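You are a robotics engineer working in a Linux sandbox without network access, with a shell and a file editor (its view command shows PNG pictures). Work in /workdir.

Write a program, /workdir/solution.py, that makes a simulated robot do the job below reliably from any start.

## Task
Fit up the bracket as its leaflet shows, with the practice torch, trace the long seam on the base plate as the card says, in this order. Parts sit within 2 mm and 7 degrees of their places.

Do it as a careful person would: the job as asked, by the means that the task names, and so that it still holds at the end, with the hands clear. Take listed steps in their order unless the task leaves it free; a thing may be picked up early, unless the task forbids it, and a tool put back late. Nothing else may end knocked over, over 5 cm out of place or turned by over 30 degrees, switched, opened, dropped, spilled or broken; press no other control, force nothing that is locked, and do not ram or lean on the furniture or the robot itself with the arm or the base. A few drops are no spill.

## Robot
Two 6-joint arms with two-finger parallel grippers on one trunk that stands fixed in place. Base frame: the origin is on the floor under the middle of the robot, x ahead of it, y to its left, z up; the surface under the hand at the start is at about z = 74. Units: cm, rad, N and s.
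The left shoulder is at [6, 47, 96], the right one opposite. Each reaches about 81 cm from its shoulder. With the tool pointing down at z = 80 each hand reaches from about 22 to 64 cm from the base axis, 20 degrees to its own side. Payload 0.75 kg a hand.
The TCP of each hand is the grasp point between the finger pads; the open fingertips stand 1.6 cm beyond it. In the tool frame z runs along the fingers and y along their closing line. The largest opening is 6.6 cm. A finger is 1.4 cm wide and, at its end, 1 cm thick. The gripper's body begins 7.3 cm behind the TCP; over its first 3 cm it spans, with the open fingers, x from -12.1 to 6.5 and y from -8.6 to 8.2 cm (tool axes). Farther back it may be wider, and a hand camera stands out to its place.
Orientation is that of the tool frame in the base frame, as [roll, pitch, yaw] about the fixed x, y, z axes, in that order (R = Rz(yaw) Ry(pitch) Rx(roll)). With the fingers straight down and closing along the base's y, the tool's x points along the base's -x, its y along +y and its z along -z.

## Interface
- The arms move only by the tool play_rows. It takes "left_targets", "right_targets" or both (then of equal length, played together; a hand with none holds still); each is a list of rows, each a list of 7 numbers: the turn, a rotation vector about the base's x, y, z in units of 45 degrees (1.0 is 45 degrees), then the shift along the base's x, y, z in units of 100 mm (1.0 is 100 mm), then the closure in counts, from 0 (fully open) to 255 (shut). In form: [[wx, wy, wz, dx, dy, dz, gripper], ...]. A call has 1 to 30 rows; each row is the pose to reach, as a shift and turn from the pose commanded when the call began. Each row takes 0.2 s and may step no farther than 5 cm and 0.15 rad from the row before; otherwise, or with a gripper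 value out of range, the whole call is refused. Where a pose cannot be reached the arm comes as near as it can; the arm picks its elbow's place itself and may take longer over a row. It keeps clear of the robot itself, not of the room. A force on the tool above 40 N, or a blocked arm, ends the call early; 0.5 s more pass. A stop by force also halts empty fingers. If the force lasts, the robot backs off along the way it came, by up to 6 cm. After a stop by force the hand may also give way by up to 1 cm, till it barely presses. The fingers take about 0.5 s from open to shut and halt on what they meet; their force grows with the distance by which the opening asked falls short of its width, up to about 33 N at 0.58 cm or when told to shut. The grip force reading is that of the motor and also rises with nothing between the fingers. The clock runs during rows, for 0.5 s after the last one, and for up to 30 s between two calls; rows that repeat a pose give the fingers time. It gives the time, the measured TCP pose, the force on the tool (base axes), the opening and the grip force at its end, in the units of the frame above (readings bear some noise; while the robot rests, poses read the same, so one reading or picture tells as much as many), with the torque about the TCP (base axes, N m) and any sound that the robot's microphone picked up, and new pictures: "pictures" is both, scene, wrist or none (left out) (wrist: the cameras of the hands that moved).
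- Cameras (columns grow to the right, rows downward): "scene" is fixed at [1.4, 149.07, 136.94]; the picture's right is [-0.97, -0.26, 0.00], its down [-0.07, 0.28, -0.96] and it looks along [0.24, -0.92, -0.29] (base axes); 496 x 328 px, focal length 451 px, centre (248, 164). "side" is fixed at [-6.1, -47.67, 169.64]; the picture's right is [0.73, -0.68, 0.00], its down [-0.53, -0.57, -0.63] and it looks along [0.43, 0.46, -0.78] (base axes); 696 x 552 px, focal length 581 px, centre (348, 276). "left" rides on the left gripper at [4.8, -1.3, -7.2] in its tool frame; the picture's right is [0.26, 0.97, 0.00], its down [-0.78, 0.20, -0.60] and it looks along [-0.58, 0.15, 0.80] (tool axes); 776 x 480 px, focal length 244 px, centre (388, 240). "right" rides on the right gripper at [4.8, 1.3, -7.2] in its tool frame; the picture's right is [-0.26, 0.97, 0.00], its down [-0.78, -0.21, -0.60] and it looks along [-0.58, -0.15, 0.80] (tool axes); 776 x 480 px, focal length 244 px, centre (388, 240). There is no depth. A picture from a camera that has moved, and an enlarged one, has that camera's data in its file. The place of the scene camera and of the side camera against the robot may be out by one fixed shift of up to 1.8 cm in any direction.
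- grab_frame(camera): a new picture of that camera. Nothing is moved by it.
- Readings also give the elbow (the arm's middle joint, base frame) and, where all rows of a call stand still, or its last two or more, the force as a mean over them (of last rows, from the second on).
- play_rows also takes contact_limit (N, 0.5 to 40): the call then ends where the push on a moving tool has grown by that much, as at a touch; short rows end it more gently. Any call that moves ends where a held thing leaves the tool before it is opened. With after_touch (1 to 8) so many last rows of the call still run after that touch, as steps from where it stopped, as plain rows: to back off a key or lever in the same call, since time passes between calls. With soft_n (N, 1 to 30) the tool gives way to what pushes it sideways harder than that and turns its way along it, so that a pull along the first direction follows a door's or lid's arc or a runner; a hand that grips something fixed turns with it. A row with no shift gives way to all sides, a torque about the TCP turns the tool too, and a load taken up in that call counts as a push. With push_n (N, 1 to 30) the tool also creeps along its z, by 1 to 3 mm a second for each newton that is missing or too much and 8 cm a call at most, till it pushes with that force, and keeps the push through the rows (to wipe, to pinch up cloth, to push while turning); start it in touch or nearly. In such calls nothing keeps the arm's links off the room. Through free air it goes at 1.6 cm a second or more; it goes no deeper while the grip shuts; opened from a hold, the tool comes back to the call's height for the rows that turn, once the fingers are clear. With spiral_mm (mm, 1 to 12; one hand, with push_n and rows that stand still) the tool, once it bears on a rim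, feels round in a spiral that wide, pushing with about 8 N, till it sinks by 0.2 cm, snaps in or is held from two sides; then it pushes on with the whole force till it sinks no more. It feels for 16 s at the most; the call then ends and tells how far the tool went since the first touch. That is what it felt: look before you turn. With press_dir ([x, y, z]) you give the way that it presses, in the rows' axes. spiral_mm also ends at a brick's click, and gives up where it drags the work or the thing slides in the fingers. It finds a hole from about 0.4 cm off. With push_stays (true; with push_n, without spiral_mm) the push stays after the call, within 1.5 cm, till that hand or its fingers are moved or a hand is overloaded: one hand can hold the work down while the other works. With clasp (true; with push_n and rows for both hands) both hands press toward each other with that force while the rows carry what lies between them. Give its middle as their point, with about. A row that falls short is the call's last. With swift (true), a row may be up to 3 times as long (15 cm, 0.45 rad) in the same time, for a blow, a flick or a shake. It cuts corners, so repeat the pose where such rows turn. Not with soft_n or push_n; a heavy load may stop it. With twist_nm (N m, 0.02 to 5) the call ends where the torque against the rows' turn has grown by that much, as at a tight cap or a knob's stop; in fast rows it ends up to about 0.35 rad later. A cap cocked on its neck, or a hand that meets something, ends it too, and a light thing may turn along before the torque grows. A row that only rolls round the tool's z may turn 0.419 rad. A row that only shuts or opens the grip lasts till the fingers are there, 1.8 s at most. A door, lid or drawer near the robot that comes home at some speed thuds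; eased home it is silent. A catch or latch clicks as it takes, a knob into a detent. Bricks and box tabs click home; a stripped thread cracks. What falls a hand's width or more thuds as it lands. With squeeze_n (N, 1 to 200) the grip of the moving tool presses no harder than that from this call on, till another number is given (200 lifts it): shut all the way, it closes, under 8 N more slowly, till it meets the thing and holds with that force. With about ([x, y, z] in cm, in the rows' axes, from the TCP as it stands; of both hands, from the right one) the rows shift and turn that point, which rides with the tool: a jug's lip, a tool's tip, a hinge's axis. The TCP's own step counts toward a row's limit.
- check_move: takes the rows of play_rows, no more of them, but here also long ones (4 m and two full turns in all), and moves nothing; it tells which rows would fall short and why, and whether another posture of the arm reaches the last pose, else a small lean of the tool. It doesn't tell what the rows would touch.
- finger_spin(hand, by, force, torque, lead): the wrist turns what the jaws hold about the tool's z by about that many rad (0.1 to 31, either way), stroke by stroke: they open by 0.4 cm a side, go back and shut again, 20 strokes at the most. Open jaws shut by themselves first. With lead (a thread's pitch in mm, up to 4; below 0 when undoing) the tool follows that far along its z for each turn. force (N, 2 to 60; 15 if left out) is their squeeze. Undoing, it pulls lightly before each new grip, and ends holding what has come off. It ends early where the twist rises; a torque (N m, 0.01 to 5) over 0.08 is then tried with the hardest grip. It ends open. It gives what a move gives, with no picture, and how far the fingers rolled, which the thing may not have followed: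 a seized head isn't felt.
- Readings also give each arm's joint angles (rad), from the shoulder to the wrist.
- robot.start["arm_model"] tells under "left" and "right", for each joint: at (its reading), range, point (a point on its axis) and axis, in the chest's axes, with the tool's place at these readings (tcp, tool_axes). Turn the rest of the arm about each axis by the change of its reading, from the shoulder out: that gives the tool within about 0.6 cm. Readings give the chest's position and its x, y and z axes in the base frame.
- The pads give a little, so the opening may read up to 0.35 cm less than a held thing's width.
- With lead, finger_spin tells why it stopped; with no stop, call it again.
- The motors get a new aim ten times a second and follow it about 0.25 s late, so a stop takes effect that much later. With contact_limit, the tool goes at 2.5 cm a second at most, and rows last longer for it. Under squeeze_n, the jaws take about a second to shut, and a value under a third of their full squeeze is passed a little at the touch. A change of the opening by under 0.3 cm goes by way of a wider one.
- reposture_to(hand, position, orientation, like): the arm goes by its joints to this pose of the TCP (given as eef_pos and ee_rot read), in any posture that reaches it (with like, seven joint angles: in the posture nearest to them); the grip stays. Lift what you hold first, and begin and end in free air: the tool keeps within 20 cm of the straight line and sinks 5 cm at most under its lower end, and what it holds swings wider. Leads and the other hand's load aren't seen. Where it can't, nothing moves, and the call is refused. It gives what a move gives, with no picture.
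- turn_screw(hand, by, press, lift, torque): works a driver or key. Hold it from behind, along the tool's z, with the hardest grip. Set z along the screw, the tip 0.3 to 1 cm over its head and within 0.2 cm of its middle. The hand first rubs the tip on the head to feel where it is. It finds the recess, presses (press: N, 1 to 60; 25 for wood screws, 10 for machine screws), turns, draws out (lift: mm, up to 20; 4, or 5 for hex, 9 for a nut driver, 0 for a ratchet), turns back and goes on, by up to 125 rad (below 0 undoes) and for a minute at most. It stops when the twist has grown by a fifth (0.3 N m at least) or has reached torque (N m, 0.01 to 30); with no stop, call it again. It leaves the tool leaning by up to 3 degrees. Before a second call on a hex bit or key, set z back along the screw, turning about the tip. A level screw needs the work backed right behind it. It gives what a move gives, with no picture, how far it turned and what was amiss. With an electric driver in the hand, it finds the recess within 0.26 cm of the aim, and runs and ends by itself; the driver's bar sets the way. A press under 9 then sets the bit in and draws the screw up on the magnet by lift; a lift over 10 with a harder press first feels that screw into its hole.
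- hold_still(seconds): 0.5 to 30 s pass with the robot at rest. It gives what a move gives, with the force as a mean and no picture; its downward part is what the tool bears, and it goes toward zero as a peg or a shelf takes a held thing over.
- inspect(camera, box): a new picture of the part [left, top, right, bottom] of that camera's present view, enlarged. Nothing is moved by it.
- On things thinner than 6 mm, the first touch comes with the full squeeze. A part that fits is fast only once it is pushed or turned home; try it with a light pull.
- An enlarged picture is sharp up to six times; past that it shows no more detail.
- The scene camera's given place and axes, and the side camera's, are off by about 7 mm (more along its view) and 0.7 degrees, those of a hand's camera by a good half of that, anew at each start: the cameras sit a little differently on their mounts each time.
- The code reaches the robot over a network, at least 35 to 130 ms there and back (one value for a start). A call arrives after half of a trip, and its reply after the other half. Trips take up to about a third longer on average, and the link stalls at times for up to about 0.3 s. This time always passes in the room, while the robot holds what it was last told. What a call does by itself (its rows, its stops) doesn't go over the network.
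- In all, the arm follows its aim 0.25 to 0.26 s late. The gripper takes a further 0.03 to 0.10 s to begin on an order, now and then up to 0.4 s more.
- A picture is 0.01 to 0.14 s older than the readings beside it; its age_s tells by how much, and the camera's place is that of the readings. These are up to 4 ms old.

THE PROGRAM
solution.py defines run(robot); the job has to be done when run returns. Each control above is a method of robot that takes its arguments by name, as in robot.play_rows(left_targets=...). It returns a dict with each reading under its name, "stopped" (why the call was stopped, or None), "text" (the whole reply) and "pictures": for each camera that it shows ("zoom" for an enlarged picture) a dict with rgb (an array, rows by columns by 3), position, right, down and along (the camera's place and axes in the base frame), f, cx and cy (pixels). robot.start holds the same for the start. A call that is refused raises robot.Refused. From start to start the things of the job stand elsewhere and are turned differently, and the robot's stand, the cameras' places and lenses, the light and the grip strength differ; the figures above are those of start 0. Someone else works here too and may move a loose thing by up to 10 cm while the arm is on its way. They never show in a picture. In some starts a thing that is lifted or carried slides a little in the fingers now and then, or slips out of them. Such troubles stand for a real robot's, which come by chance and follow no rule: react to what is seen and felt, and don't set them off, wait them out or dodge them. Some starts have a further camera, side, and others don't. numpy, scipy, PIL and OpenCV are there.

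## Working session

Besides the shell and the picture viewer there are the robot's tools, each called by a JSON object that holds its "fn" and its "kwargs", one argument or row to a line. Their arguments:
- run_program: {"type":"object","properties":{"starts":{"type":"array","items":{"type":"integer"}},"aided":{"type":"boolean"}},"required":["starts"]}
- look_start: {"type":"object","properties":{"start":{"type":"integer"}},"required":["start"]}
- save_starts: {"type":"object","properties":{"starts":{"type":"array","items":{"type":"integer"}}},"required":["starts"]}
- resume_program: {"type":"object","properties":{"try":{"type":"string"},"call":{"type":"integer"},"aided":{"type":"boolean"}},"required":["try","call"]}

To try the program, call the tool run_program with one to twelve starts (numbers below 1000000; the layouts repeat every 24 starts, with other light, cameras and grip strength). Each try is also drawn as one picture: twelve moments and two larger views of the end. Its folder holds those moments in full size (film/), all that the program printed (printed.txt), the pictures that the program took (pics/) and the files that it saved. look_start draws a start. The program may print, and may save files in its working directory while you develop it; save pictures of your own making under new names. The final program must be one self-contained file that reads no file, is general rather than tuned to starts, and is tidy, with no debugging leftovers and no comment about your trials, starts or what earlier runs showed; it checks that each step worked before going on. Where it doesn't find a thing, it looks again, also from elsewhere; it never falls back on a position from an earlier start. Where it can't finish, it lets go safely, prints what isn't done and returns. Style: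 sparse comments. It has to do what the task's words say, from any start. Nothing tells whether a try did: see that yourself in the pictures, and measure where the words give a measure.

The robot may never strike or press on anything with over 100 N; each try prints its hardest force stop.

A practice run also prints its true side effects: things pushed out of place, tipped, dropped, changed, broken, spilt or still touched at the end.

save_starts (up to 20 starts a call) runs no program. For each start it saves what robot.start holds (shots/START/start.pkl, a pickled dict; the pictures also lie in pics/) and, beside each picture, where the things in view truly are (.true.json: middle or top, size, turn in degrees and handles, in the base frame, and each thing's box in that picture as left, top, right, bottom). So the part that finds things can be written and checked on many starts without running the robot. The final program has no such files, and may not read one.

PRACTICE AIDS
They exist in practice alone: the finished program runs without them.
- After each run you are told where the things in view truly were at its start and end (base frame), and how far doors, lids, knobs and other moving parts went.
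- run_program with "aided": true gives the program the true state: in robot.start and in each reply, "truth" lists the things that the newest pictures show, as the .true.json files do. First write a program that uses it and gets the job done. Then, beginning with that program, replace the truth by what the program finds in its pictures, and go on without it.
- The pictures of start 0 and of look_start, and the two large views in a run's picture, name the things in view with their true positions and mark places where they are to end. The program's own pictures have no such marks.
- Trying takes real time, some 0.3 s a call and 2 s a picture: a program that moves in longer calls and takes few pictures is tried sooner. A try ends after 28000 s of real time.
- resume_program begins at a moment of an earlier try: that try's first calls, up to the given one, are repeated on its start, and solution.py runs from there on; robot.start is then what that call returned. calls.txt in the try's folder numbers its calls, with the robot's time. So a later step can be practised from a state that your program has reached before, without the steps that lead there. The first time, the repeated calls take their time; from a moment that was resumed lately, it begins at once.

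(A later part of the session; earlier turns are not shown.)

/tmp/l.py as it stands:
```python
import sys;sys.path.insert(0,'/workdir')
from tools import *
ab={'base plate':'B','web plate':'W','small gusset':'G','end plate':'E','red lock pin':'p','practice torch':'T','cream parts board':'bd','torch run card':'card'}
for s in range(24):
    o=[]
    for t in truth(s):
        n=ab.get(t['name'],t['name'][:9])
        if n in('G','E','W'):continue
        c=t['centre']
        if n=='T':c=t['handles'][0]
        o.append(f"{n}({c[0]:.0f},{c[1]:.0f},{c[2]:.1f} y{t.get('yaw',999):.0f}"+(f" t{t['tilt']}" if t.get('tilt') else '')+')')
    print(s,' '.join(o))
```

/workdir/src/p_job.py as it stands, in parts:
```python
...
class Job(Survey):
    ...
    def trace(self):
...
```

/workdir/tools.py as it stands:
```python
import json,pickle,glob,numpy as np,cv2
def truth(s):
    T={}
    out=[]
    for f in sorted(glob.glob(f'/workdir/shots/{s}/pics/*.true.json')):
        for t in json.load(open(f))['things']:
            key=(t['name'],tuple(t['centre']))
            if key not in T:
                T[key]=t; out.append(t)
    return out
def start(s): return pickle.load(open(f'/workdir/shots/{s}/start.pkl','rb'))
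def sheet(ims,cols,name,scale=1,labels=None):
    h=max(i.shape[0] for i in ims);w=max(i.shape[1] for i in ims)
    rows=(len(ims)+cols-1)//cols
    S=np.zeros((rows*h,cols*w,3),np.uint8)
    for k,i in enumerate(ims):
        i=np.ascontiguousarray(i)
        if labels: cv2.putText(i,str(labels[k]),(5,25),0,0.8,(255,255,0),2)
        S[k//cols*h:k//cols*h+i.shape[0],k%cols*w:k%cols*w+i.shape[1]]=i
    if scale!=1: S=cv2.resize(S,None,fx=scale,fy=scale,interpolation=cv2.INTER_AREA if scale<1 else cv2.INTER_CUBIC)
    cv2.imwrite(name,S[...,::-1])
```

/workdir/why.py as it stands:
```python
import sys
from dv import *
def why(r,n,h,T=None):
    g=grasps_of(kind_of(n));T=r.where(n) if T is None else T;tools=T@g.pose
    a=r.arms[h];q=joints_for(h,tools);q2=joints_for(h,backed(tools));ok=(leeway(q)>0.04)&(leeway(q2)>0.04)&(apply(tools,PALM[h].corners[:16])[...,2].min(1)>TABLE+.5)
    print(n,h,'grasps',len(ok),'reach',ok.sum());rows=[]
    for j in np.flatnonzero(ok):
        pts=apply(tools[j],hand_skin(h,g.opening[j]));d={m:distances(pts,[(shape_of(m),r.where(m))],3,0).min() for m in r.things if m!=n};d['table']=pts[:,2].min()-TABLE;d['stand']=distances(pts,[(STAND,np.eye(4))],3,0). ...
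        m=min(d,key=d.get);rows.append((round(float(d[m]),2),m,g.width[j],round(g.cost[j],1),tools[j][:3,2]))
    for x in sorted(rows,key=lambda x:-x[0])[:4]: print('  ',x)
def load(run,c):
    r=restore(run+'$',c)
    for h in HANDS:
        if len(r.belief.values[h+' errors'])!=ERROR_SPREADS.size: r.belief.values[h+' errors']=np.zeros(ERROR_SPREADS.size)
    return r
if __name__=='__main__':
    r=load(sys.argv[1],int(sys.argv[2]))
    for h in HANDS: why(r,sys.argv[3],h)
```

```bash
cd /workdir && python3 why.py 028_start2 183 "pin 1"; cat > tr.sh <<'E'
#!/bin/bash
# tr.sh RUN lo hi [width]
python3 - "$@" <<'P'
import sys,re
run,lo,hi=sys.argv[1],int(sys.argv[2]),int(sys.argv[3]);w=int(sys.argv[4]) if len(sys.argv)>4 else 190
for l in open(f'/workdir/runs/{run}/trace.txt'):
    m=re.match(r'\[(\d+)\]',l)
    if m and lo<=int(m[1])<=hi: print(l.rstrip()[:w])
P
E
chmod +x tr.sh; ./tr.sh 028_start5 366 436; python3 /tmp/l.py
```

```text
pin 1 left grasps 616 reach 104
   (-0.25, 'table', np.float64(1.8), np.float64(1.9), array([-0.15, -0.5 , -0.85]))
   (-0.25, 'table', np.float64(1.8), np.float64(2.0), array([-0.15, -0.5 , -0.85]))
   (-0.28, 'table', np.float64(1.8), np.float64(2.3), array([-0.12, -0.71, -0.7 ]))
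   (-0.33, 'table', np.float64(1.8), np.float64(1.6), array([-0.16, -0.26, -0.95]))
pin 1 right grasps 616 reach 0
[366] see left x2.1 jig:0.88/0.00 card:0.94/0.00 leaflet:0.96/0.01 rest:0.72/0.01 web:0.80/0.02 gusset:0.67/0.04 torch:0.76/0.00 base:0.87/0.00 pin 0:0.87/0.00 pin 1:0.93/0.00
[366] see side x5.0 jig:0.74/0.01 rest:0.59/0.01 web:0.85/0.02 torch:0.72/0.01 base:0.78/0.00 pin 1:0.87/0.01
[366] see right x1.3 jig:0.74/0.01 leaflet:0.98/0.03 board:0.79/0.02 web:0.86/0.03 gusset:0.79/0.01 torch:0.55/0.02 base:0.83/0.01 pin 0:0.79/0.01 pin 1:0.90/0.01
[366] seated [-0.   -0.01 -0.01  0.07  0.03  0.01]
[366] STEP end
[366] plan end 4.7 pick right w5.2 c2.5 z[ 0.    0.87 -0.5 ] p[ 0.   -0.78  3.35]
[367] grip right 6.6 -> 6.62 F[ 0.8  0.2 -1.8]
[369] travel left [ 33.4   39.94 110.82] tilt 23 q[-0.25 -0.45  1.9   0.    1.35  0.  ]
[372] travel right [45.63  6.66 80.44] tilt 60 q[ 0.75  1.02  1.13  1.44  0.64 -1.84]
[373] see right x1.6 leaflet:0.95/0.19 board:0.90/0.07 end:0.85/0.11
[374] slide right miss [0.07 0.02 0.21] F[-2.4 -1.1  0. ]
[375] see right x1.4 leaflet:0.95/0.05 board:0.85/0.04 end:0.87/0.03
[375] settle right left 0.108
[376] slide right miss [-0.13  0.02 -0.06] F[-2.4 -1.2  0.7]
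[379] settle right left 0.051
[380] grip right 0.0 -> 5.14 F[1.4 2.1 0.8]
[381] slide right miss [-0.03 -0.01  0.24] F[ 1.2  1.1 -2.7]
[382] see right x1.2 leaflet:0.92/0.04 board:0.94/0.03 end:0.72/0.10
[382] plan end 0.0 finish right w5.1 cinf z[-0.    0.87 -0.49] p[-0.02 -0.79  3.27]
[383] STOP stopped in row 9 (right hand): the held thing left the tool; the commanded pose is now the measured one
[383] TROUBLE Trouble('the right arm was stopped: stopped in row 9 (right hand): the held thing left the tool; the commanded pose is now the measured one')
[384] grip left 6.6 -> 6.57 F[0.1 0.1 0.4]
[385] travel left [ 23.93   8.59 114.25] tilt 24 q[-1.19  0.04  1.29  0.21  1.54 -0.43]
[388] travel right [ 24.21 -18.38 114.64] tilt 21 q[ 1.16 -0.19  1.55 -0.3   1.52  0.68]
[388] TROUBLE Lost('end')
[389] slide right miss [ 0.06  0.06 -0.02] F[ 1.  -0.1  0.7]
[390] travel left [ 23.96   8.56 114.45] tilt 24 q[-1.19  0.04  1.29  0.21  1.54 -0.43]
[391] grip right 6.6 -> 6.61 F[ 0.1  2.  -0.2]
[393] travel right [ 24.26 -18.31 114.29] tilt 21 q[ 1.16 -0.19  1.55 -0.3   1.52  0.68] (1.1s)
[396] see left x1.0 jig:0.75/0.13 card:0.83/0.16 leaflet:0.89/0.21 board:0.92/0.15 rest:0.76/0.10
[396] see right x1.0 jig:0.68/0.22 card:0.82/0.25 leaflet:0.80/0.37 board:0.72/0.24 rest:0.63/0.23
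[396] see side x1.0 jig:0.83/0.02 card:0.76/0.02 leaflet:0.67/0.02 board:0.80/0.02 rest:0.65/0.02
[399] see left x3.9 jig:0.77/0.08 card:0.83/0.09 leaflet:0.89/0.06 web:0.89/0.08 gusset:0.75/0.08 torch:0.79/0.09 base:0.81/0.08 pin 1:0.86/0.08
[399] see right x3.1 jig:0.70/0.04 card:0.88/0.05 end:0.39/0.01 torch:0.70/0.05 base:0.76/0.04 pin 1:0.79/0.04
[399] see side x2.6 jig:0.88/0.00 card:0.84/0.01 leaflet:0.61/0.02 web:0.87/0.01 gusset:0.84/0.00 torch:0.82/0.00 base:0.79/0.00 pin 1:0.87/0.00
[402] see left x2.6 jig:0.81/0.01 card:0.68/0.01 leaflet:0.88/0.03 board:0.92/0.01 web:0.85/0.00 gusset:0.72/0.01 torch:0.85/0.01 base:0.88/0.01 pin 0:0.88/0.01
[402] see right x2.9 card:0.33/0.01 leaflet:0.74/0.05 board:0.76/0.07 end:0.25/0.03 torch:0.74/0.01
[402] see side x1.6 jig:0.82/0.01 card:0.90/0.01 leaflet:0.73/0.01 board:0.77/0.01 rest:0.77/0.01 web:0.83/0.01 gusset:0.67/0.02 torch:0.83/0.01 base:0.85/0.01 pin 0:0.89/0.01 pin 1:0.94/0.0
[405] see left x2.4 jig:0.82/0.00 leaflet:0.98/0.01 board:0.91/0.01 web:0.85/0.00 gusset:0.70/0.02 base:0.86/0.00 pin 0:0.91/0.01 pin 1:0.91/0.00
[405] see right x3.1 jig:0.93/0.02 board:0.73/0.03 end:0.41/0.02
[405] see side x2.4 jig:0.74/0.01 board:0.77/0.01 base:0.96/0.01 pin 0:0.77/0.01
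[408] see left x4.8 jig:0.93/0.00 rest:0.68/0.01
[408] see right x3.0 jig:0.73/0.04 rest:0.60/0.04 torch:0.65/0.04 base:0.68/0.04 pin 1:0.81/0.04
[408] see side x4.8 jig:0.80/0.00 rest:0.73/0.00 torch:0.82/0.01 base:0.63/0.00
[411] see left x5.1 jig:0.80/0.01 card:0.91/0.01 leaflet:0.97/0.01 board:0.94/0.00 web:0.88/0.01 gusset:0.73/0.01 torch:0.80/0.01 base:0.84/0.01 pin 0:0.86/0.01 pin 1:0.86/0.01
[411] see right x4.4 jig:0.69/0.02 card:0.98/0.02 board:0.45/0.02 end:0.36/0.02 torch:0.64/0.02 base:0.59/0.02 pin 1:0.81/0.02
[411] see side x4.2 jig:0.89/0.00 card:0.94/0.00 rest:0.67/0.00 web:0.81/0.01 gusset:0.73/0.00 torch:0.76/0.00 base:0.71/0.00 pin 0:0.90/0.00 pin 1:0.80/0.00
[414] see left x2.9
[414] see right x1.3 jig:0.69/0.01 card:0.81/0.01 leaflet:0.72/0.02 board:0.63/0.01 rest:0.56/0.01 end:0.27/0.00 torch:0.52/0.01 base:0.60/0.01 pin 1:0.81/0.00
[414] see side x5.0 end:0.14/0.00
[417] see left x6.0 jig:0.79/0.00 card:0.88/0.01 leaflet:0.98/0.01 board:0.95/0.01 web:0.86/0.01 gusset:0.75/0.04 torch:0.71/0.00 base:0.84/0.00 pin 0:0.85/0.00 pin 1:0.86/0.00
[417] see right x6.0 jig:0.46/0.04 card:0.90/0.05 leaflet:0.81/0.01 board:0.33/0.02 web:0.81/0.09 gusset:0.77/0.09 base:0.36/0.04 pin 0:0.63/0.04
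[417] see side x6.0 jig:0.86/0.00 card:0.94/0.00 web:0.76/0.00 gusset:0.79/0.03 base:0.90/0.00 pin 0:0.85/0.00
[420] see left x4.2 jig:0.88/0.01 card:0.93/0.01 rest:0.79/0.01 web:0.89/0.01 gusset:0.77/0.00 torch:0.81/0.02 base:0.82/0.01 pin 0:0.89/0.00 pin 1:0.86/0.01
[420] see right x3.1 jig:0.55/0.01 card:0.84/0.02 leaflet:0.79/0.02 rest:0.51/0.02 web:0.79/0.01 torch:0.68/0.05 base:0.46/0.01 pin 1:0.63/0.01
[420] see side x3.3 jig:0.87/0.00 card:0.93/0.00 rest:0.75/0.00 web:0.90/0.00 gusset:0.87/0.00 torch:0.79/0.09 base:0.74/0.00 pin 1:0.85/0.00
[423] see left x3.8 jig:0.79/0.00 card:0.93/0.01 leaflet:0.98/0.00 board:0.91/0.00 rest:0.68/0.00 web:0.88/0.03 gusset:0.74/0.02 torch:0.78/0.00 base:0.87/0.02 pin 0:0.88/0.03 pin 1:0.88/0.0
[423] see right x3.4 jig:0.51/0.01 card:0.93/0.03 leaflet:0.65/0.04 board:0.25/0.02 web:0.91/0.08 gusset:0.72/0.09 torch:0.64/0.02 base:0.65/0.09 pin 0:0.82/0.11 pin 1:0.76/0.06
[423] see side x3.1 jig:0.82/0.00 card:0.94/0.00 leaflet:0.96/0.01 board:0.85/0.00 rest:0.81/0.00 web:0.83/0.03 gusset:0.69/0.04 torch:0.78/0.01 base:0.77/0.03 pin 0:0.82/0.05 pin 1:0.86/0.0
[426] see left x6.0 jig:0.76/0.00 card:0.86/0.00 leaflet:0.99/0.00 board:0.94/0.00 web:0.78/0.01 gusset:0.68/0.01 base:0.87/0.01 pin 0:0.89/0.03
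[426] see right x6.0 jig:0.36/0.01 leaflet:0.80/0.02 board:0.20/0.01 web:0.90/0.02 gusset:0.71/0.02 base:0.50/0.02 pin 0:0.81/0.04
[426] see side x6.0 jig:0.81/0.00 board:0.80/0.00 web:0.75/0.01 gusset:0.70/0.01 base:0.84/0.01 pin 0:0.86/0.03
[429] see left x6.0 jig:0.82/0.01 card:0.93/0.00 rest:0.63/0.01 web:0.82/0.01 gusset:0.72/0.01 torch:0.80/0.01 base:0.89/0.01 pin 1:0.88/0.01
[429] see right x6.0 jig:0.40/0.00 card:0.96/0.01 web:0.87/0.01 torch:0.60/0.02 base:0.48/0.00 pin 1:0.88/0.08
[429] see side x6.0 jig:0.87/0.00 card:0.95/0.00 rest:0.50/0.00 web:0.88/0.00 gusset:0.84/0.01 torch:0.68/0.00 base:0.87/0.00 pin 1:0.89/0.04
[429] search end [([72.0, 13.0], 0.61), ([69.0, 15.0], 0.6), ([71.0, 13.0], 0.59), ([48.0, 8.0], 0.57), ([72.0, 15.0], 0.56)]
[432] fine [0.51 0.46 0.44 0.43 0.42 0.42]
[432] see left x6.0 end:0.83/1.00
[432] see right x6.0 end:0.25/0.00
[432] see side x6.0 end:0.28/0.00
[432] trial end [71.89 11.77 77.81] [0.37 0.78 0.5 ] [0.83 0.28 0.25] False
[432] see left x6.0 end:0.74/0.75
[432] see right x6.0 end:0.24/0.00
[432] see side x6.0 end:0.26/0.00
[432] trial end [71.97 11.21 77.89] [0.39 0.79 0.48] [0.74 0.26 0.24] False
[432] see left x6.0 end:0.80/0.94
[432] see right x6.0 end:0.38/0.00
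[432] see side x6.0 end:0.32/0.00
[432] trial end [71.83 12.83 77.65] [0.29 0.79 0.55] [0.8  0.38 0.32] False
[432] see left x6.0 end:0.59/1.02
[432] see right x6.0 end:0.26/0.00
[432] see side x6.0 end:0.39/0.00
[432] trial end [68.35 11.46 80.56] [ 0.5   0.79 -0.36] [0.59 0.39 0.26] False
[435] fine [0.49 0.41 0.38 0.33 0.32 0.31]
[435] see left x6.0 end:0.69/0.94
[435] see right x6.0 end:0.49/0.00
[435] see side x5.8 end:0.60/0.72
[435] trial end [48.11  7.58 75.26] [-0.01  1.    0.03] [0.69 0.6  0.49] True
[435] see left x6.0 end:0.73/0.19
[435] see right x6.0 end:0.36/0.00
[435] see side x5.8 end:0.73/0.05
[435] trial end [48.16  7.49 75.32] [-0.  1. -0.] [0.73 0.73 0.36] True
[435] missing [] []
[435] STEP end
[435] plan end inf finish left w0.5 c1.4 z[1. 0. 0.] p[-2.15  0.    1.1 ]
[435] TROUBLE Trouble('no way to bring the end to its place')
[436] travel left [ 23.98   8.61 114.55] tilt 24 q[-1.19  0.04  1.28  0.21  1.55 -0.43]
0 B(40,-9,74.9 y-60 t4) p(28,26,77.4 y150) p(62,22,76.2 y34) T(49,-34,76.7 y-48 t99) bd(42,16,75.7 y-88) card(69,-33,87.3 y-98)
1 B(42,4,76.7 y-86) p(47,-12,76.2 y-128) p(44,-36,76.2 y137) T(39,-31,75.5 y-81 t90) card(71,-44,87.3 y-106) bd(52,5,75.7 y-86)
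2 B(33,23,76.7 y-90) p(49,7,74.9 y0 t90) p(59,-11,76.2 y36) T(45,-13,78.0 y72 t10) bd(42,23,75.7 y-90) leaflet(78,13,87.3 y-91)
3 B(36,23,76.7 y-81) p(56,15,77.4 y-164) p(27,-1,76.2 y-39) T(45,-35,75.5 y-165 t90) card(69,-27,87.3 y-73) teal mail(34,-53,74.1 y999) teal mail(34,-56,74.1 y999)
4 B(32,2,76.7 y-82) p(51,-19,77.2 y140) p(42,-25,76.2 y131) T(42,-40,77.2 y-88 t13) bd(42,4,75.7 y-82) leaflet(73,-3,87.3 y-89) card(71,-53,87.3 y-90)
5 B(37,-12,74.8 y-137 t3) p(52,29,76.2 y76) p(55,-19,77.2 y72) T(36,-27,75.6 y121 t94) bd(45,14,75.7 y-92)
6 B(37,12,76.7 y-99) p(52,-0,77.4 y81) p(39,-11,76.2 y-171) T(37,-23,77.2 y138 t13) bd(46,11,75.7 y-99)
7 B(33,17,76.7 y-96) p(64,15,76.2 y-144) p(55,26,77.4 y143) T(38,-8,77.2 y147 t13) bd(42,16,75.7 y-96)
8 B(34,13,76.7 y-93) p(42,-3,76.2 y116) p(30,-19,76.2 y47) T(52,-22,78.0 y-130 t10) bd(44,12,75.7 y-93)
9 B(41,13,76.7 y-89) p(47,23,77.4 y-65) p(31,1,76.2 y-108) T(61,-30,75.5 y-91 t90) bd(50,13,75.7 y-89)
10 B(34,10,76.7 y-93) p(52,26,76.2 y-128) p(36,-10,76.2 y58) T(33,-32,77.2 y-41 t13) bd(43,10,75.7 y-93)
11 B(38,11,76.7 y-95) p(48,-1,77.6 y-26 t4) p(53,18,77.4 y-170) T(44,-33,77.2 y-112 t13) bd(48,10,75.7 y-95) leaflet(76,3,87.3 y-85)
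12 B(31,9,76.7 y-90) p(48,3,77.4 y5) p(34,-26,76.2 y60) T(56,-20,78.0 y-152 t10) bd(41,9,75.7 y-90)
13 B(36,-13,74.3 y-79) p(28,2,77.4 y180) p(61,17,76.2 y123) T(43,-23,77.4 y178 t14) card(77,-39,87.3 y-108)
14 B(40,4,74.8 y23 t3) p(58,17,76.1 y-175 t90) p(37,15,77.4 y136) T(47,-38,77.2 y-76 t13)
15 B(34,-3,74.3 y54) p(64,20,76.2 y-114) p(56,6,75.2 y114 t67) T(46,-32,77.2 y169 t13) card(68,-30,87.3 y-113)
16 B(40,7,76.7 y-88) p(42,-8,76.2 y-79) p(30,1,76.2 y-142) T(51,-28,77.3 y-122 t13) bd(49,7,75.7 y-88) card(77,-44,87.3 y-89)
17 B(29,16,76.7 y-90) p(52,2,75.3 y163 t64) p(37,29,76.2 y-9) T(40,-29,75.5 y-113 t90) bd(39,16,75.7 y-90) leaflet(65,7,87.3 y-93)
18 B(46,35,76.7 y-94) p(64,31,77.4 y-93) p(43,17,76.2 y-46) T(35,-9,77.2 y-34 t13)
19 B(39,-17,74.9 y-176 t3) p(66,15,74.9 y-83 t90) p(31,-24,76.2 y176) T(37,-50,75.5 y143 t90) card(75,-42,87.3 y-84) teal mail(39,-63,74.1 y999) teal mail(39,-66,74.1 y999)
20 B(37,6,76.7 y-96) p(60,-6,76.1 y84 t90) p(66,5,76.2 y161) T(51,-27,77.0 y109 t96) bd(47,6,75.7 y-96)
21 B(36,9,76.7 y-88) p(39,-10,76.2 y163) p(42,2,77.4 y18) T(49,-20,77.3 y63 t90) bd(45,9,75.7 y-88)
22 B(32,12,76.7 y-96) p(48,4,77.4 y18) p(62,18,76.2 y-176) T(39,-18,77.2 y152 t13) bd(42,11,75.7 y-96) card(71,-41,87.3 y-90)
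23 B(32,13,76.7 y-95) p(60,5,76.2 y-180) p(40,26,76.2 y-38 t180) T(38,-51,77.2 y-15 t13) card(73,-47,87.3 y-89) teal mail(39,-68,74.1 y999) teal mail(39,-72,74.1 y999)
```

View /workdir/runs/028_start2/film.png

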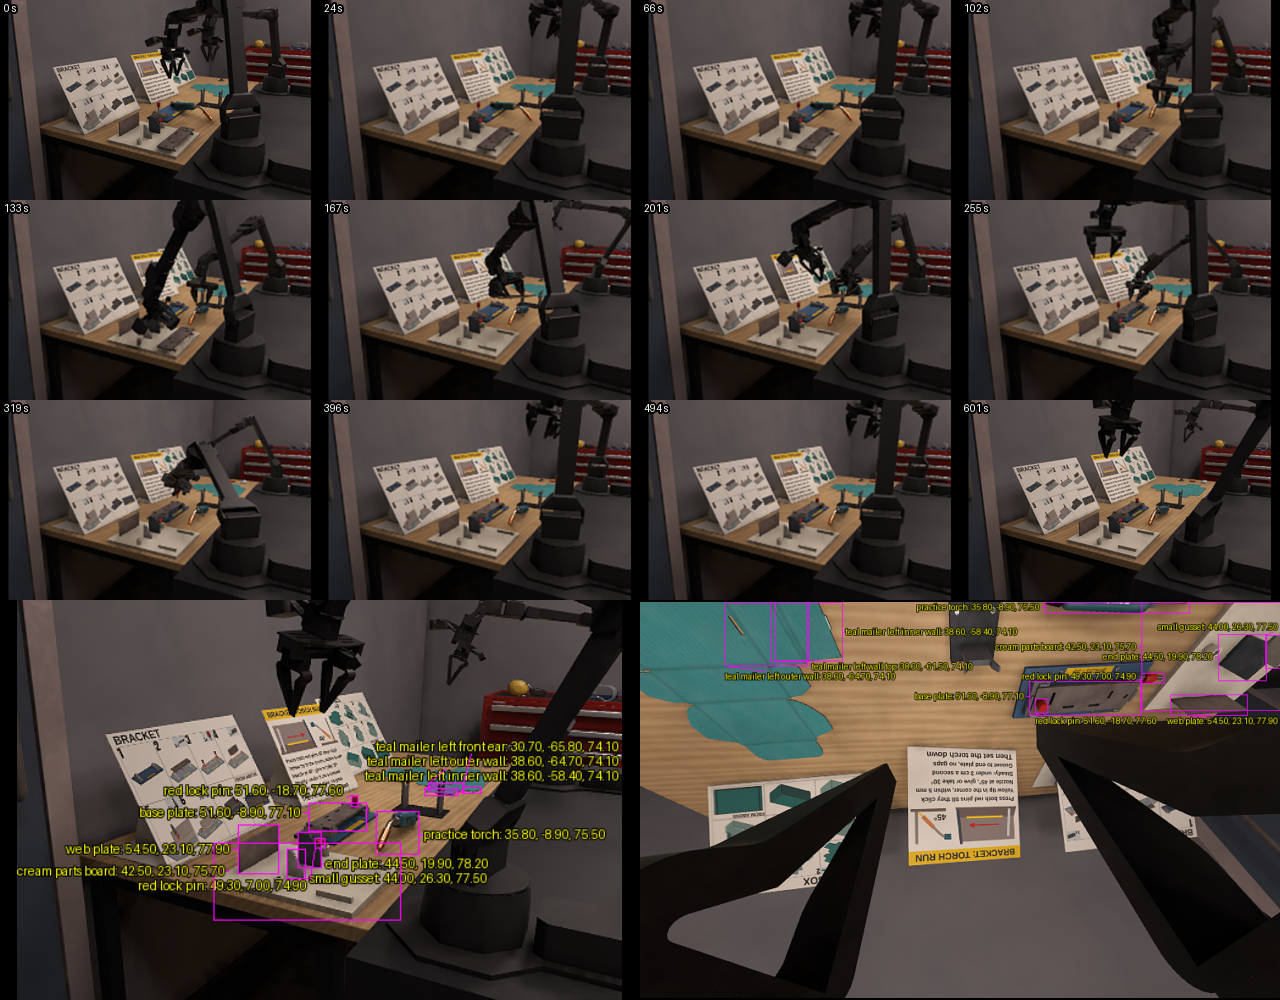

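```bash
cd /workdir; cat tools.py; head -c 2500 t8.py; echo; ls -lt t*.py s*.py; cat src/x_base.py | head -50; cat mk.py ex/e7.py ex/e4.py
```

```text
import json,pickle,glob,numpy as np,cv2
def truth(s):
    T={}
    out=[]
    for f in sorted(glob.glob(f'/workdir/shots/{s}/pics/*.true.json')):
        for t in json.load(open(f))['things']:
            key=(t['name'],tuple(t['centre']))
            if key not in T:
                T[key]=t; out.append(t)
    return out
def start(s): return pickle.load(open(f'/workdir/shots/{s}/start.pkl','rb'))
def sheet(ims,cols,name,scale=1,labels=None):
    h=max(i.shape[0] for i in ims);w=max(i.shape[1] for i in ims)
    rows=(len(ims)+cols-1)//cols
    S=np.zeros((rows*h,cols*w,3),np.uint8)
    for k,i in enumerate(ims):
        i=np.ascontiguousarray(i)
        if labels: cv2.putText(i,str(labels[k]),(5,25),0,0.8,(255,255,0),2)
        S[k//cols*h:k//cols*h+i.shape[0],k%cols*w:k%cols*w+i.shape[1]]=i
    if scale!=1: S=cv2.resize(S,None,fx=scale,fy=scale,interpolation=cv2.INTER_AREA if scale<1 else cv2.INTER_CUBIC)
    cv2.imwrite(name,S[...,::-1])
from t7 import *
L=pickle.load(open('runs/017_start22/log.pkl','rb'))
r=world(22);r.take_readings(L[32][2]);h='right';r.belief.put('base',None,shifted(r.where('base'),[1.4,-0.7,3.1]),0.01,0.1);r.belief.attach('base',h)
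q=r.arms[h].q;print(q,shoulder_load(h,q,5.9))
F=q+np.random.default_rng(0).uniform([-0.1,0,-1.2,-1,0,-0.2],[0.1,0,0,1,1.9,0.2],(3000,6));F=F[leeway(F)>0]
ok=r.room(h,F,r.skin(h),r.obstacles(h))>2;ld=shoulder_load(h,F,5.9)
for k in np.flatnonzero(ok)[np.argsort(ld[ok])][[0,10,50,100,200]]: print(F[k],ld[k],tool_at(h,F[k])[:3,3])

-rw-r--r-- 1 agent agent   1166 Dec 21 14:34 sm.py
-rw-r--r-- 1 agent agent 119900 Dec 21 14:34 solution.py
-rw-r--r-- 1 agent agent    718 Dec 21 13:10 s1.py
-rw-r--r-- 1 agent agent    385 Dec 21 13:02 sv.py
-rw-r--r-- 1 agent agent   2220 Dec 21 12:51 tor.py
-rw-r--r-- 1 agent agent   2222 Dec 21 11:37 t7.py
-rw-r--r-- 1 agent agent    549 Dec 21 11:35 t8.py
-rw-r--r-- 1 agent agent    308 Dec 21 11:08 t1.py
-rw-r--r-- 1 agent agent    805 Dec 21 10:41 t6.py
-rw-r--r-- 1 agent agent   1452 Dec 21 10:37 t5.py
-rw-r--r-- 1 agent agent    841 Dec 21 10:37 t4.py
-rw-r--r-- 1 agent agent   2158 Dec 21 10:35 t3.py
-rw-r--r-- 1 agent agent   3608 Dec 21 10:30 t2.py
-rw-r--r-- 1 agent agent    954 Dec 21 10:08 tools.py
import numpy as np, cv2, pickle
from scipy.spatial.transform import Rotation as Ro
def pose(p=(0,0,0),R=None):
    T=np.eye(4);T[:3,3]=p
    if R is not None:T[:3,:3]=R
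    return T
def rotv(v): return Ro.from_rotvec(v).as_matrix()
def logR(R): return Ro.from_matrix(R).as_rotvec()
DOWN=np.diag([-1.,1,-1])
def tool(yaw=0,pitch=0,roll=0):
    d=np.radians
    return rotv([0,0,d(yaw)])@rotv([0,-d(pitch),0])@rotv([d(roll),0,0])@DOWN
class X:
    def __init__(s,robot):
        s.r=robot;s.last=robot.start;s.log=[]
        s.cmd={h:s.read(h) for h in ('left','right')};s.g={'left':0,'right':0}
    def read(s,h): return pose(s.last[h+'_eef_pos'],Ro.from_euler('xyz',s.last[h+'_ee_rot']).as_matrix())
    def go(s,h,p,R,g=None,step=2.5,**kw):
        if g is not None:s.g[h]=g
        while True:
            C=s.cmd[h];d=np.array(p)-C[:3,3];w=logR(R@C[:3,:3].T)
            n=int(max(np.linalg.norm(d)/step,np.linalg.norm(w)/0.12))+1
            m=min(n,27)
            rows=[list(np.r_[w*k/n/(np.pi/4),d*k/n/10,s.g[h]]) for k in range(1,m+1)]
            rows+=[rows[-1]]*3
            s.last=s.r.play_rows(**{h+'_targets':rows},**kw)
            s.cmd[h]=pose(C[:3,3]+d*m/n,rotv(w*m/n)@C[:3,:3])
            if s.last['stopped']: print('stopped',s.last['stopped']);return
            if m==n:return
    def shot(s,cam,tag='',box=None,P=None,z=3):
        if P is not None:
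            p=s.full;v=np.array(P)-p['position'];u=np.array([v@p['right'],v@p['down']])/(v@p['along'])*p['f']+[p['cx'],p['cy']]
            H,W=p['rgb'].shape[:2];hw=np.array([W,H])/z/2;u=np.clip(u,hw,[W,H]-hw)
            box=[int(x) for x in np.r_[u-hw,u+hw]]
        r=s.r.inspect(camera=cam,box=box) if box is not None else s.r.grab_frame(camera=cam)
        p=list(r['pictures'].values())[0]
        if box is None:s.full=p
        s.log.append(dict(cam=cam,tag=tag,pic=p,box=box,read={k:v for k,v in s.last.items() if k not in('pictures','text')},cmd=dict(s.cmd)))
    def save(s): pickle.dump(s.log,open('log.pkl','wb'))
import sys,glob
src=''.join(open(f).read() for f in sorted(glob.glob('/workdir/src/[a-w]_*.py')))
if len(sys.argv)>1: src+=open('/workdir/src/y_dev.py').read()+''.join('\n'+open(f).read() for f in sys.argv[1:])
compile(src,'solution.py','exec');open('/workdir/solution.py','w').write(src);print(src.count('\n'),'lines')
_init=Job.__init__
def init(self,robot):
    _init(self,robot)
    if robot.start['left_eef_pos'][1]>40: self.lenses.pop('side',0)
Job.__init__=init
_run=run
def run(robot): harness(robot,_run)
def body(robot):
    r=resumed(robot,'021',328)
    home=r.where('torch')
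    r.trace()
    r.put_down('torch',home[None])
    for h in HANDS: r.park(h)
def run(robot): harness(robot,body)
```

```bash
cd /workdir && cat t7.py; python3 why.py 028_start5 435 end; cat src/a_geom.py src/c_arm.py | sed -n 1,330p
```

```text
from dv import *
import time,sys
JIGS = [(51,-17),(55,-20),(53,-9),(46,-3),(51,-22),(53,-16),(51.5,-19.2),(52,-13),(50,-16),(57,-17),(51.9,-19),(49,-19),(54,-21),(51,-19),(57,-4),(50,-9),(57,-24),(47,-15),(56,6),(52,-13),(58,-21),(47,-18),(51.5,-19),(52,-20)]
class Fake: pass
def world(s):
    f=Fake();f.start=start(s);r=Planner(f);b=r.belief
    t=truth(s);d={x['name']:x for x in t}
    w=d['web plate'];B=pose(np.r_[w['centre'][:2],74],rot(EZ*rad(w['yaw'])))@pose([0,-12,0])
    b.put('board',None,B,0.01,0.1);b.put('jig',None,pose([*JIGS[s],74],rot(EZ*rad(-90))),0.01,0.1)
    for n in ON_BOARD: b.put(n,'board',ON_BOARD[n],0.01,0.05)
    r.things=['jig','board',*ON_BOARD]
    if d['base plate']['centre'][2]<76: b.put('base',None,pose([*d['base plate']['centre'][:2],74.3],rot(EZ*rad(d['base plate']['yaw']))),0.01,0.1)
    for k,p in enumerate([x for x in t if x['name']=='red lock pin'][:2]):
        R=rot(EZ*rad(p['yaw']))@rot(EX*rad(p.get('tilt') or 0))
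        b.put(f'pin {k}',None,pose(p['centre'],R)@pose([0,0,-0.2]),0.01,0.1);r.things.append(f'pin {k}')
    return r
def show(r,n,runs,opens=True):
    t=time.time();st,c=r.plan(n,runs,opens)
    T=st.run[0]@st.grasp.pose;ld=shoulder_load(st.hand,r.joints(st.hand,st.run[-1]@st.grasp.pose),WEIGHT[kind_of(n)])
    print(f'  {n:7s} {c:5.1f} {st.action} {st.hand} tilt {np.degrees(np.arccos(-T[2,2])):.0f} load {ld:.1f} gcost {st.grasp.cost:.1f} w {st.grasp.width} ({time.time()-t:.1f}s)',flush=True)
    return st,c
def sim(r,n,runs):
    for k in range(5):
        st,c=show(r,n,runs)
        if st.action=='finish' or not np.isfinite(c): break
        if st.action=='lay': r.belief.put(n,None,st.run[0],0.01,0.1)
        else: r.belief.put(n,st.hand,inv(st.grasp.pose),0.01,0.1);r.arms[st.hand].width=st.grasp.width
if __name__=='__main__':
  for s in map(int,sys.argv[1:]):
    r=world(s);print('layout',s)
    seats={'base':SEATS['base']}
    pins=sorted(['pin 0','pin 1'],key=lambda n:-r.where(n)[1,3])
    seats.update(zip(pins,PIN_SEATS));seats.update(SEATS)
    for n,seat in seats.items():
        if n.split()[0] in os.environ.get('ONLY',n): sim(r,n,r.where(seat.parent)@seat_runs(n,seat))
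        r.belief.put(n,seat.parent,seat.pose,0.01,0.1)
end left grasps 776 reach 52
   (-0.13, 'board', np.float64(5.2), np.float64(4.1), array([ 0.14, -0.22, -0.97]))
   (-0.21, 'board', np.float64(5.2), np.float64(3.9), array([ 0.39, -0.59, -0.71]))
   (-0.31, 'board', np.float64(5.2), np.float64(4.1), array([ 0.14, -0.22, -0.97]))
   (-0.34, 'board', np.float64(5.2), np.float64(3.8), array([ 0.28, -0.42, -0.87]))
end right grasps 776 reach 0
"""Fits up the bracket in its jig, then traces the long seam with the practice torch."""
import contextlib
import copy
import functools
import itertools
from collections import namedtuple

import cv2
import numpy as np
from scipy.linalg import block_diag
from scipy.sparse.csgraph import dijkstra
from scipy.spatial import ConvexHull, KDTree
from scipy.spatial.transform import Rotation

HANDS = ('left', 'right')
TABLE = 74.0
EX, EY, EZ = np.eye(3)
norm = np.linalg.norm
rad = np.radians


class Trouble(Exception):
    """A step did not work."""


class Lost(Trouble):
    """The named thing is not where it was thought to be."""


# ---------------------------------------------------------------- geometry

def unit(v):
    v = np.asarray(v, float)
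    return v / np.maximum(norm(v, axis=-1, keepdims=True), 1e-12)


def skew(v):
    return np.cross(np.eye(3), np.asarray(v)[..., None, :])


def rot(v):
    angle, k = norm(v, axis=-1)[..., None, None], skew(unit(v))
    return np.eye(3) + np.sin(angle) * k + (1 - np.cos(angle)) * k @ k


def rotvec(R):
    return Rotation.from_matrix(R).as_rotvec()


def turn_onto(a, b):
    axis = np.cross(a, b) + 1e-9 * np.cross(a, [0.6, 0.7, 0.4])
    return rot(unit(axis) * np.arctan2(norm(axis), np.dot(a, b)))


def pose(p=(0, 0, 0), R=np.eye(3)):
    T = np.zeros(np.broadcast_shapes(np.shape(p)[:-1], R.shape[:-2]) + (4, 4))
    T[..., :3, :3], T[..., :3, 3], T[..., 3, 3] = R, p, 1
    return T


def spun(axis, angles):
    return pose(R=rot(np.multiply.outer(angles, axis)))


def inv(T):
    R = np.swapaxes(T[..., :3, :3], -1, -2)
    return pose(-(R @ T[..., :3, 3:])[..., 0], R)


def apply(T, points):
    turned = np.asarray(points, float) @ np.swapaxes(T[..., :3, :3], -1, -2)
    return turned + (T[..., None, :3, 3] if np.ndim(points) > 1 else T[..., :3, 3])


def shifted(T, step):
    return pose(T[..., :3, 3] + step, T[..., :3, :3])


def nudge(twist):
    return pose(twist[..., 3:], rot(twist[..., :3]))


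def twist_of(T):
    return np.r_[rotvec(T[:3, :3]), T[:3, 3]]


def adjoint(T):
    A = np.zeros((6, 6))
    A[:3, :3] = A[3:, 3:] = T[:3, :3]
    A[3:, :3] = skew(T[:3, 3]) @ T[:3, :3]
    return A


def gap(A, B):
    """Distance and angle between poses."""
    cos = ((A[..., :3, :3] * B[..., :3, :3]).sum((-1, -2)) - 1) / 2
    return norm(A[..., :3, 3] - B[..., :3, 3], axis=-1), np.arccos(np.clip(cos, -1, 1))


def between(A, B, count):
    """Poses on the straight way from A (left out) to B."""
    share = np.arange(1, count + 1)[:, None] / count
    R = rot(share * rotvec(B[:3, :3] @ A[:3, :3].T)) @ A[:3, :3]
    return pose(A[:3, 3] + share * (B[:3, 3] - A[:3, 3]), R)


def tool_axes(along, closing):
    x = unit(np.cross(closing, along))
    z = np.broadcast_to(unit(along), x.shape)
    return np.stack([x, np.cross(z, x), z], -1)


def grid(*values):
    return np.array(list(itertools.product(*values)), float)


def ring(centre, axis, radius, count=20):
    R = turn_onto(EZ, unit(axis))
    a = np.arange(count) * 2 * np.pi / count
    return np.asarray(centre) + radius * np.stack([np.cos(a), np.sin(a)], 1) @ R[:, :2].T


def rod(a, b, ra, rb=None, count=20):
    axis = np.subtract(b, a)
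    return np.vstack([ring(a, axis, ra, count), ring(b, axis, rb or ra, count)])


def oblong(x0, x1, y0, y1, z):
    return np.array([[x0, y0, z], [x1, y0, z], [x1, y1, z], [x0, y1, z]], float)


def slab(outline, thickness=0.5):
    return np.array([[x, side * thickness / 2, z] for x, z in outline for side in (-1, 1)])


class Shape:
    """Convex solids, which hide and collide, and points on the edges that pictures show."""

    def __init__(self, pitch=0.1):
        self.pitch, self.planes, self.corners = pitch, [], np.zeros((0, 3))
        self.marks, self.faces, self.paints = np.zeros((0, 15)), [], {}

    def edge(self, a, b, n1, n2, smooth=False, slop=0.02, tint=0):
        count = max(1, int(norm(b - a) / self.pitch))
        at = a + (np.arange(count)[:, None] + 0.5) / count * (b - a)
        rest = np.tile(np.r_[unit(b - a), n1, n2, smooth, slop, tint], (count, 1))
        self.marks = np.vstack([self.marks, np.hstack([at, rest])])
        return self

    def solid(self, points, slop=0.02, tint=0, smooth=False):
        hull = ConvexHull(points)
        planes = np.vstack([hull.equations, np.c_[np.eye(3), -points.max(0)], np.c_[-np.eye(3), points.min(0)]])
        self.planes.append(planes[np.unique(planes.round(5) + 0.0, axis=0, return_index=True)[1]])
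        self.corners = np.vstack([self.corners, points[hull.vertices]])
        self.faces.extend(points[hull.simplices])
        normals = hull.equations[:, :3]
        for i, others in enumerate(hull.neighbors if slop else []):
            for k, j in enumerate(others):
                cos = normals[i] @ normals[j]
                if i < j and cos < 0.9999:
                    a, b = points[np.delete(hull.simplices[i], k)]
                    self.edge(a, b, normals[i], normals[j], smooth or cos > 0.5, slop, tint)
        return self

    def tube(self, path, radius, slop, count=20):
        """A bent rod, of which only the silhouette shows."""
        for a, b in zip(np.array(path), np.array(path[1:])):
            starts, ends = np.split(rod(a, b, radius, count=count), 2)
            sides = unit(starts + np.roll(starts, 1, 0) - 2 * a)
            for k in range(count):
                self.edge(starts[k], ends[k], sides[k], sides[(k + 1) % count], True, slop)
            self.solid(rod(a, b, radius - 0.02, count=8), None)
        return self

    def outline(self, points, normal, slop=0.02):
        for a, b in zip(points, np.roll(points, 1, 0)):
            self.edge(a, b, normal, normal, slop=slop)
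        return self

    def paint(self, tint, points):
        """Points that show a tint, or do not where it is negative."""
        self.paints[tint] = np.array(points, float)
        return self

    def skin(self, spacing):
        """Points all over the surface, the outermost first."""
        points = [self.corners]
        for face in self.faces:
            count = int(norm(face - np.roll(face, 1, 0), axis=1).max() / spacing * 2) + 1
            points.append(np.array([[i, j, count - i - j] for i in range(count + 1) for j in range(count + 1 - i)]) @ face / count)
        points = np.vstack(points)
        first = len(self.corners)
        points[first:] = points[first:][np.argsort(-norm(points[first:] - points.mean(0), axis=1))]
        tree, keep = KDTree(points), np.ones(len(points), bool)
        for i in range(len(points)):
            if keep[i]:
                keep[tree.query_ball_point(points[i], spacing * 0.8)] = False
                keep[i] = True
        return points[keep]


# ---------------------------------------------------------------- the arms

SHOULDER = {'left': np.array([6, 47, 96.0]), 'right': np.array([6, -47, 96.0])}
LINKS = np.array([[0, 0, 0], [5.95, 0, 30], [0, 0, 20], [0, 0, 10], [0, 0, 10.47], [0, 0, 9.51]])
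AXES = (2, 1, 1, 2, 1, 2)
LOW = np.array([-2.0, -1.2, 0.42, -2.8, 0.12, -3.0])
HIGH = np.array([2.0, 1.2, 2.9, 2.8, 2.15, 3.0])
MASSES = np.array([0, 0.8, 0.32, 0.41, 0.12, 0.7])
FRICTION = np.array([0.0028, 0.007, 0.0015, 0.003, 0.0025, 0.003])
FRICTION_PER_LOAD = np.array([0, 0.0018, 0.0014, 0, 0, 0])
SAG = np.array([0, 0.0033, 0.0021, 0.011, 0, 0])
SAG_PER_LOAD = np.array([0, 0.0078, 0.0025, 0.016, 0.016, 0])
MOST_LIFT = 10.8
WOBBLE = np.array([0.004, 0.08])
# Spreads of the joints' offsets, of their give under load, and of twists of the arm's stand and of the hand.
ERROR_SPREADS = np.array([[0.02, 0.007, 0.007, 0.05, 0.035, 0.055], [0, 0.0006, 0.0006, 0.003, 0.003, 0.003],
                          [0.007, 0.007, 0.005, 1.3, 1.3, 0.4], [0.005, 0.005, 0.005, 0.12, 0.08, 0.12]])
USUAL_POSTURES = np.array([[0.6, 0.7, 1.1, 0, 1.3, 0.6], [0.7, 0.1, 1.7, 0, 1.3, 0.7]])


def other(hand):
    return HANDS[hand == 'left']


def spin(axis, angles):
    R = np.zeros(np.shape(angles) + (3, 3))
    i, j = (axis + 1) % 3, (axis + 2) % 3
    R[..., axis, axis] = 1
    R[..., i, i] = R[..., j, j] = np.cos(angles)
    R[..., j, i] = np.sin(angles)
    R[..., i, j] = -np.sin(angles)
    return R


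def chain(hand, q):
    """For joint angles (..., 6): the tool's pose, and each joint's place and axis."""
    q = np.asarray(q, float)
    R, p = np.eye(3), np.broadcast_to(SHOULDER[hand], q.shape[:-1] + (3,))
    places, axes = [], []
    for j, axis in enumerate(AXES):
        R = R @ spin(axis, q[..., j])
        places.append(p)
        axes.append(R[..., axis])
        p = p + R @ LINKS[j]
    return pose(p, R), np.stack(places, -2), np.stack(axes, -2)


def tool_at(hand, q):
    return chain(hand, q)[0]


def joints_for(hand, T):
    """Joint angles for tool poses (..., 4, 4); NaN where the arm is too short."""
    upper, fore, crook = norm(LINKS[1]), 30.0, np.arctan2(LINKS[1, 0], LINKS[1, 2])
    w = T[..., :3, 3] - T[..., :3, 2] * LINKS[4:, 2].sum() - SHOULDER[hand]
    cos = ((w ** 2).sum(-1) - upper ** 2 - fore ** 2) / (2 * upper * fore)
    bend = np.arccos(np.where(abs(cos) <= 1, cos, np.nan))
    waist = np.arctan2(w[..., 1], w[..., 0])
    lean = np.arctan2(norm(w[..., :2], axis=-1), w[..., 2]) - np.arctan2(fore * np.sin(bend), upper + fore * cos)
    M = np.swapaxes(spin(2, waist) @ spin(1, lean + bend), -1, -2) @ T[..., :3, :3]
    return np.stack([waist, lean - crook, bend + crook, np.arctan2(M[..., 1, 2], M[..., 0, 2]),
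                     np.arccos(np.clip(M[..., 2, 2], -1, 1)), np.arctan2(M[..., 2, 1], -M[..., 2, 0])], -1)


def leeway(q):
    """How far the joints stay from their limits and from the stretched postures; below 0 out of reach."""
    return np.nan_to_num(np.minimum(q - LOW, HIGH - q).min(-1), nan=-1)


def gravity(T, places, axes):
    """The torque (N m) that the arm's weight puts on each joint."""
    centres = np.concatenate([(places[..., 1:, :] + places[..., :-1, :]) / 2, apply(T, [[-1.2, 0, -9.5]])], -2)
    beyond = np.triu(np.ones((6, 6))) * MASSES
    moments = beyond @ centres - beyond.sum(1)[:, None] * places
    return (axes * np.cross(moments, -0.0981 * EZ)).sum(-1)


def tool_error(hand, q, errors):
    """The twist from the tool as read to the true tool, for error parameters (..., 24) of unit spread."""
    T, places, axes = chain(hand, q)
    offset, give, stand, mount = np.moveaxis(errors.reshape(errors.shape[:-1] + (4, 6)) * ERROR_SPREADS, -2, 0)
    slip = offset + give * (gravity(T, places, axes) - [0, 7, 3.3, 0, 0, 0])
    turn = (slip[..., None] * axes).sum(-2) + stand[..., :3]
    shift = (slip[..., None] * np.cross(axes, T[..., None, :3, 3] - places)).sum(-2) + stand[..., 3:]
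    own = np.stack([turn, shift], -2) @ T[..., :3, :3]
    return own.reshape(own.shape[:-2] + (6,)) + mount


def burdens(hand, q, weight):
    """The torques of the arm's own weight, and of a weight in its hand."""
    T, places, axes = chain(hand, q)
    return gravity(T, places, axes), weight / 100 * (axes * np.cross(EZ, T[..., None, :3, 3] - places)).sum(-1)


def shoulder_load(hand, q, weight):
    return sum(burdens(hand, q, weight))[..., 1]


def joint_lag(hand, q, way, weight):
    """How far the command leads a joint that comes to rest after turning that way."""
    own, load = burdens(hand, q, weight)
    return way * (FRICTION + FRICTION_PER_LOAD * abs(own + load)) - SAG * own - SAG_PER_LOAD * load


def jacobian(hand, q, point):
    """How the joints turn the tool and shift that point of it."""
    T, places, axes = chain(hand, q)
    return np.c_[axes, np.cross(axes, apply(T, point) - places)].T


def sparing(hand, start, path, weight):
    """The path, with the tool pitching instead wherever the shoulder would have to lift too much."""
    path, before, angles = path.copy(), start[1], np.linspace(-0.4, 0.4, 321)
    for q in path:
        if q[1] < before and shoulder_load(hand, q, weight) > MOST_LIFT + 0.3:
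            T, _, axes = chain(hand, q)
            options = joints_for(hand, T @ pose(1.5 * EZ) @ spun(axes[1] @ T[:3, :3], angles) @ pose(-1.5 * EZ))
            cost = abs(options - q).max(1) + 40 * (before - options[:, 1]).clip(0)
            q[:] = options[np.where(leeway(options) > -0.1, cost, np.inf).argmin()] if leeway(q) > -0.1 else q
        before = q[1]
    return path
```

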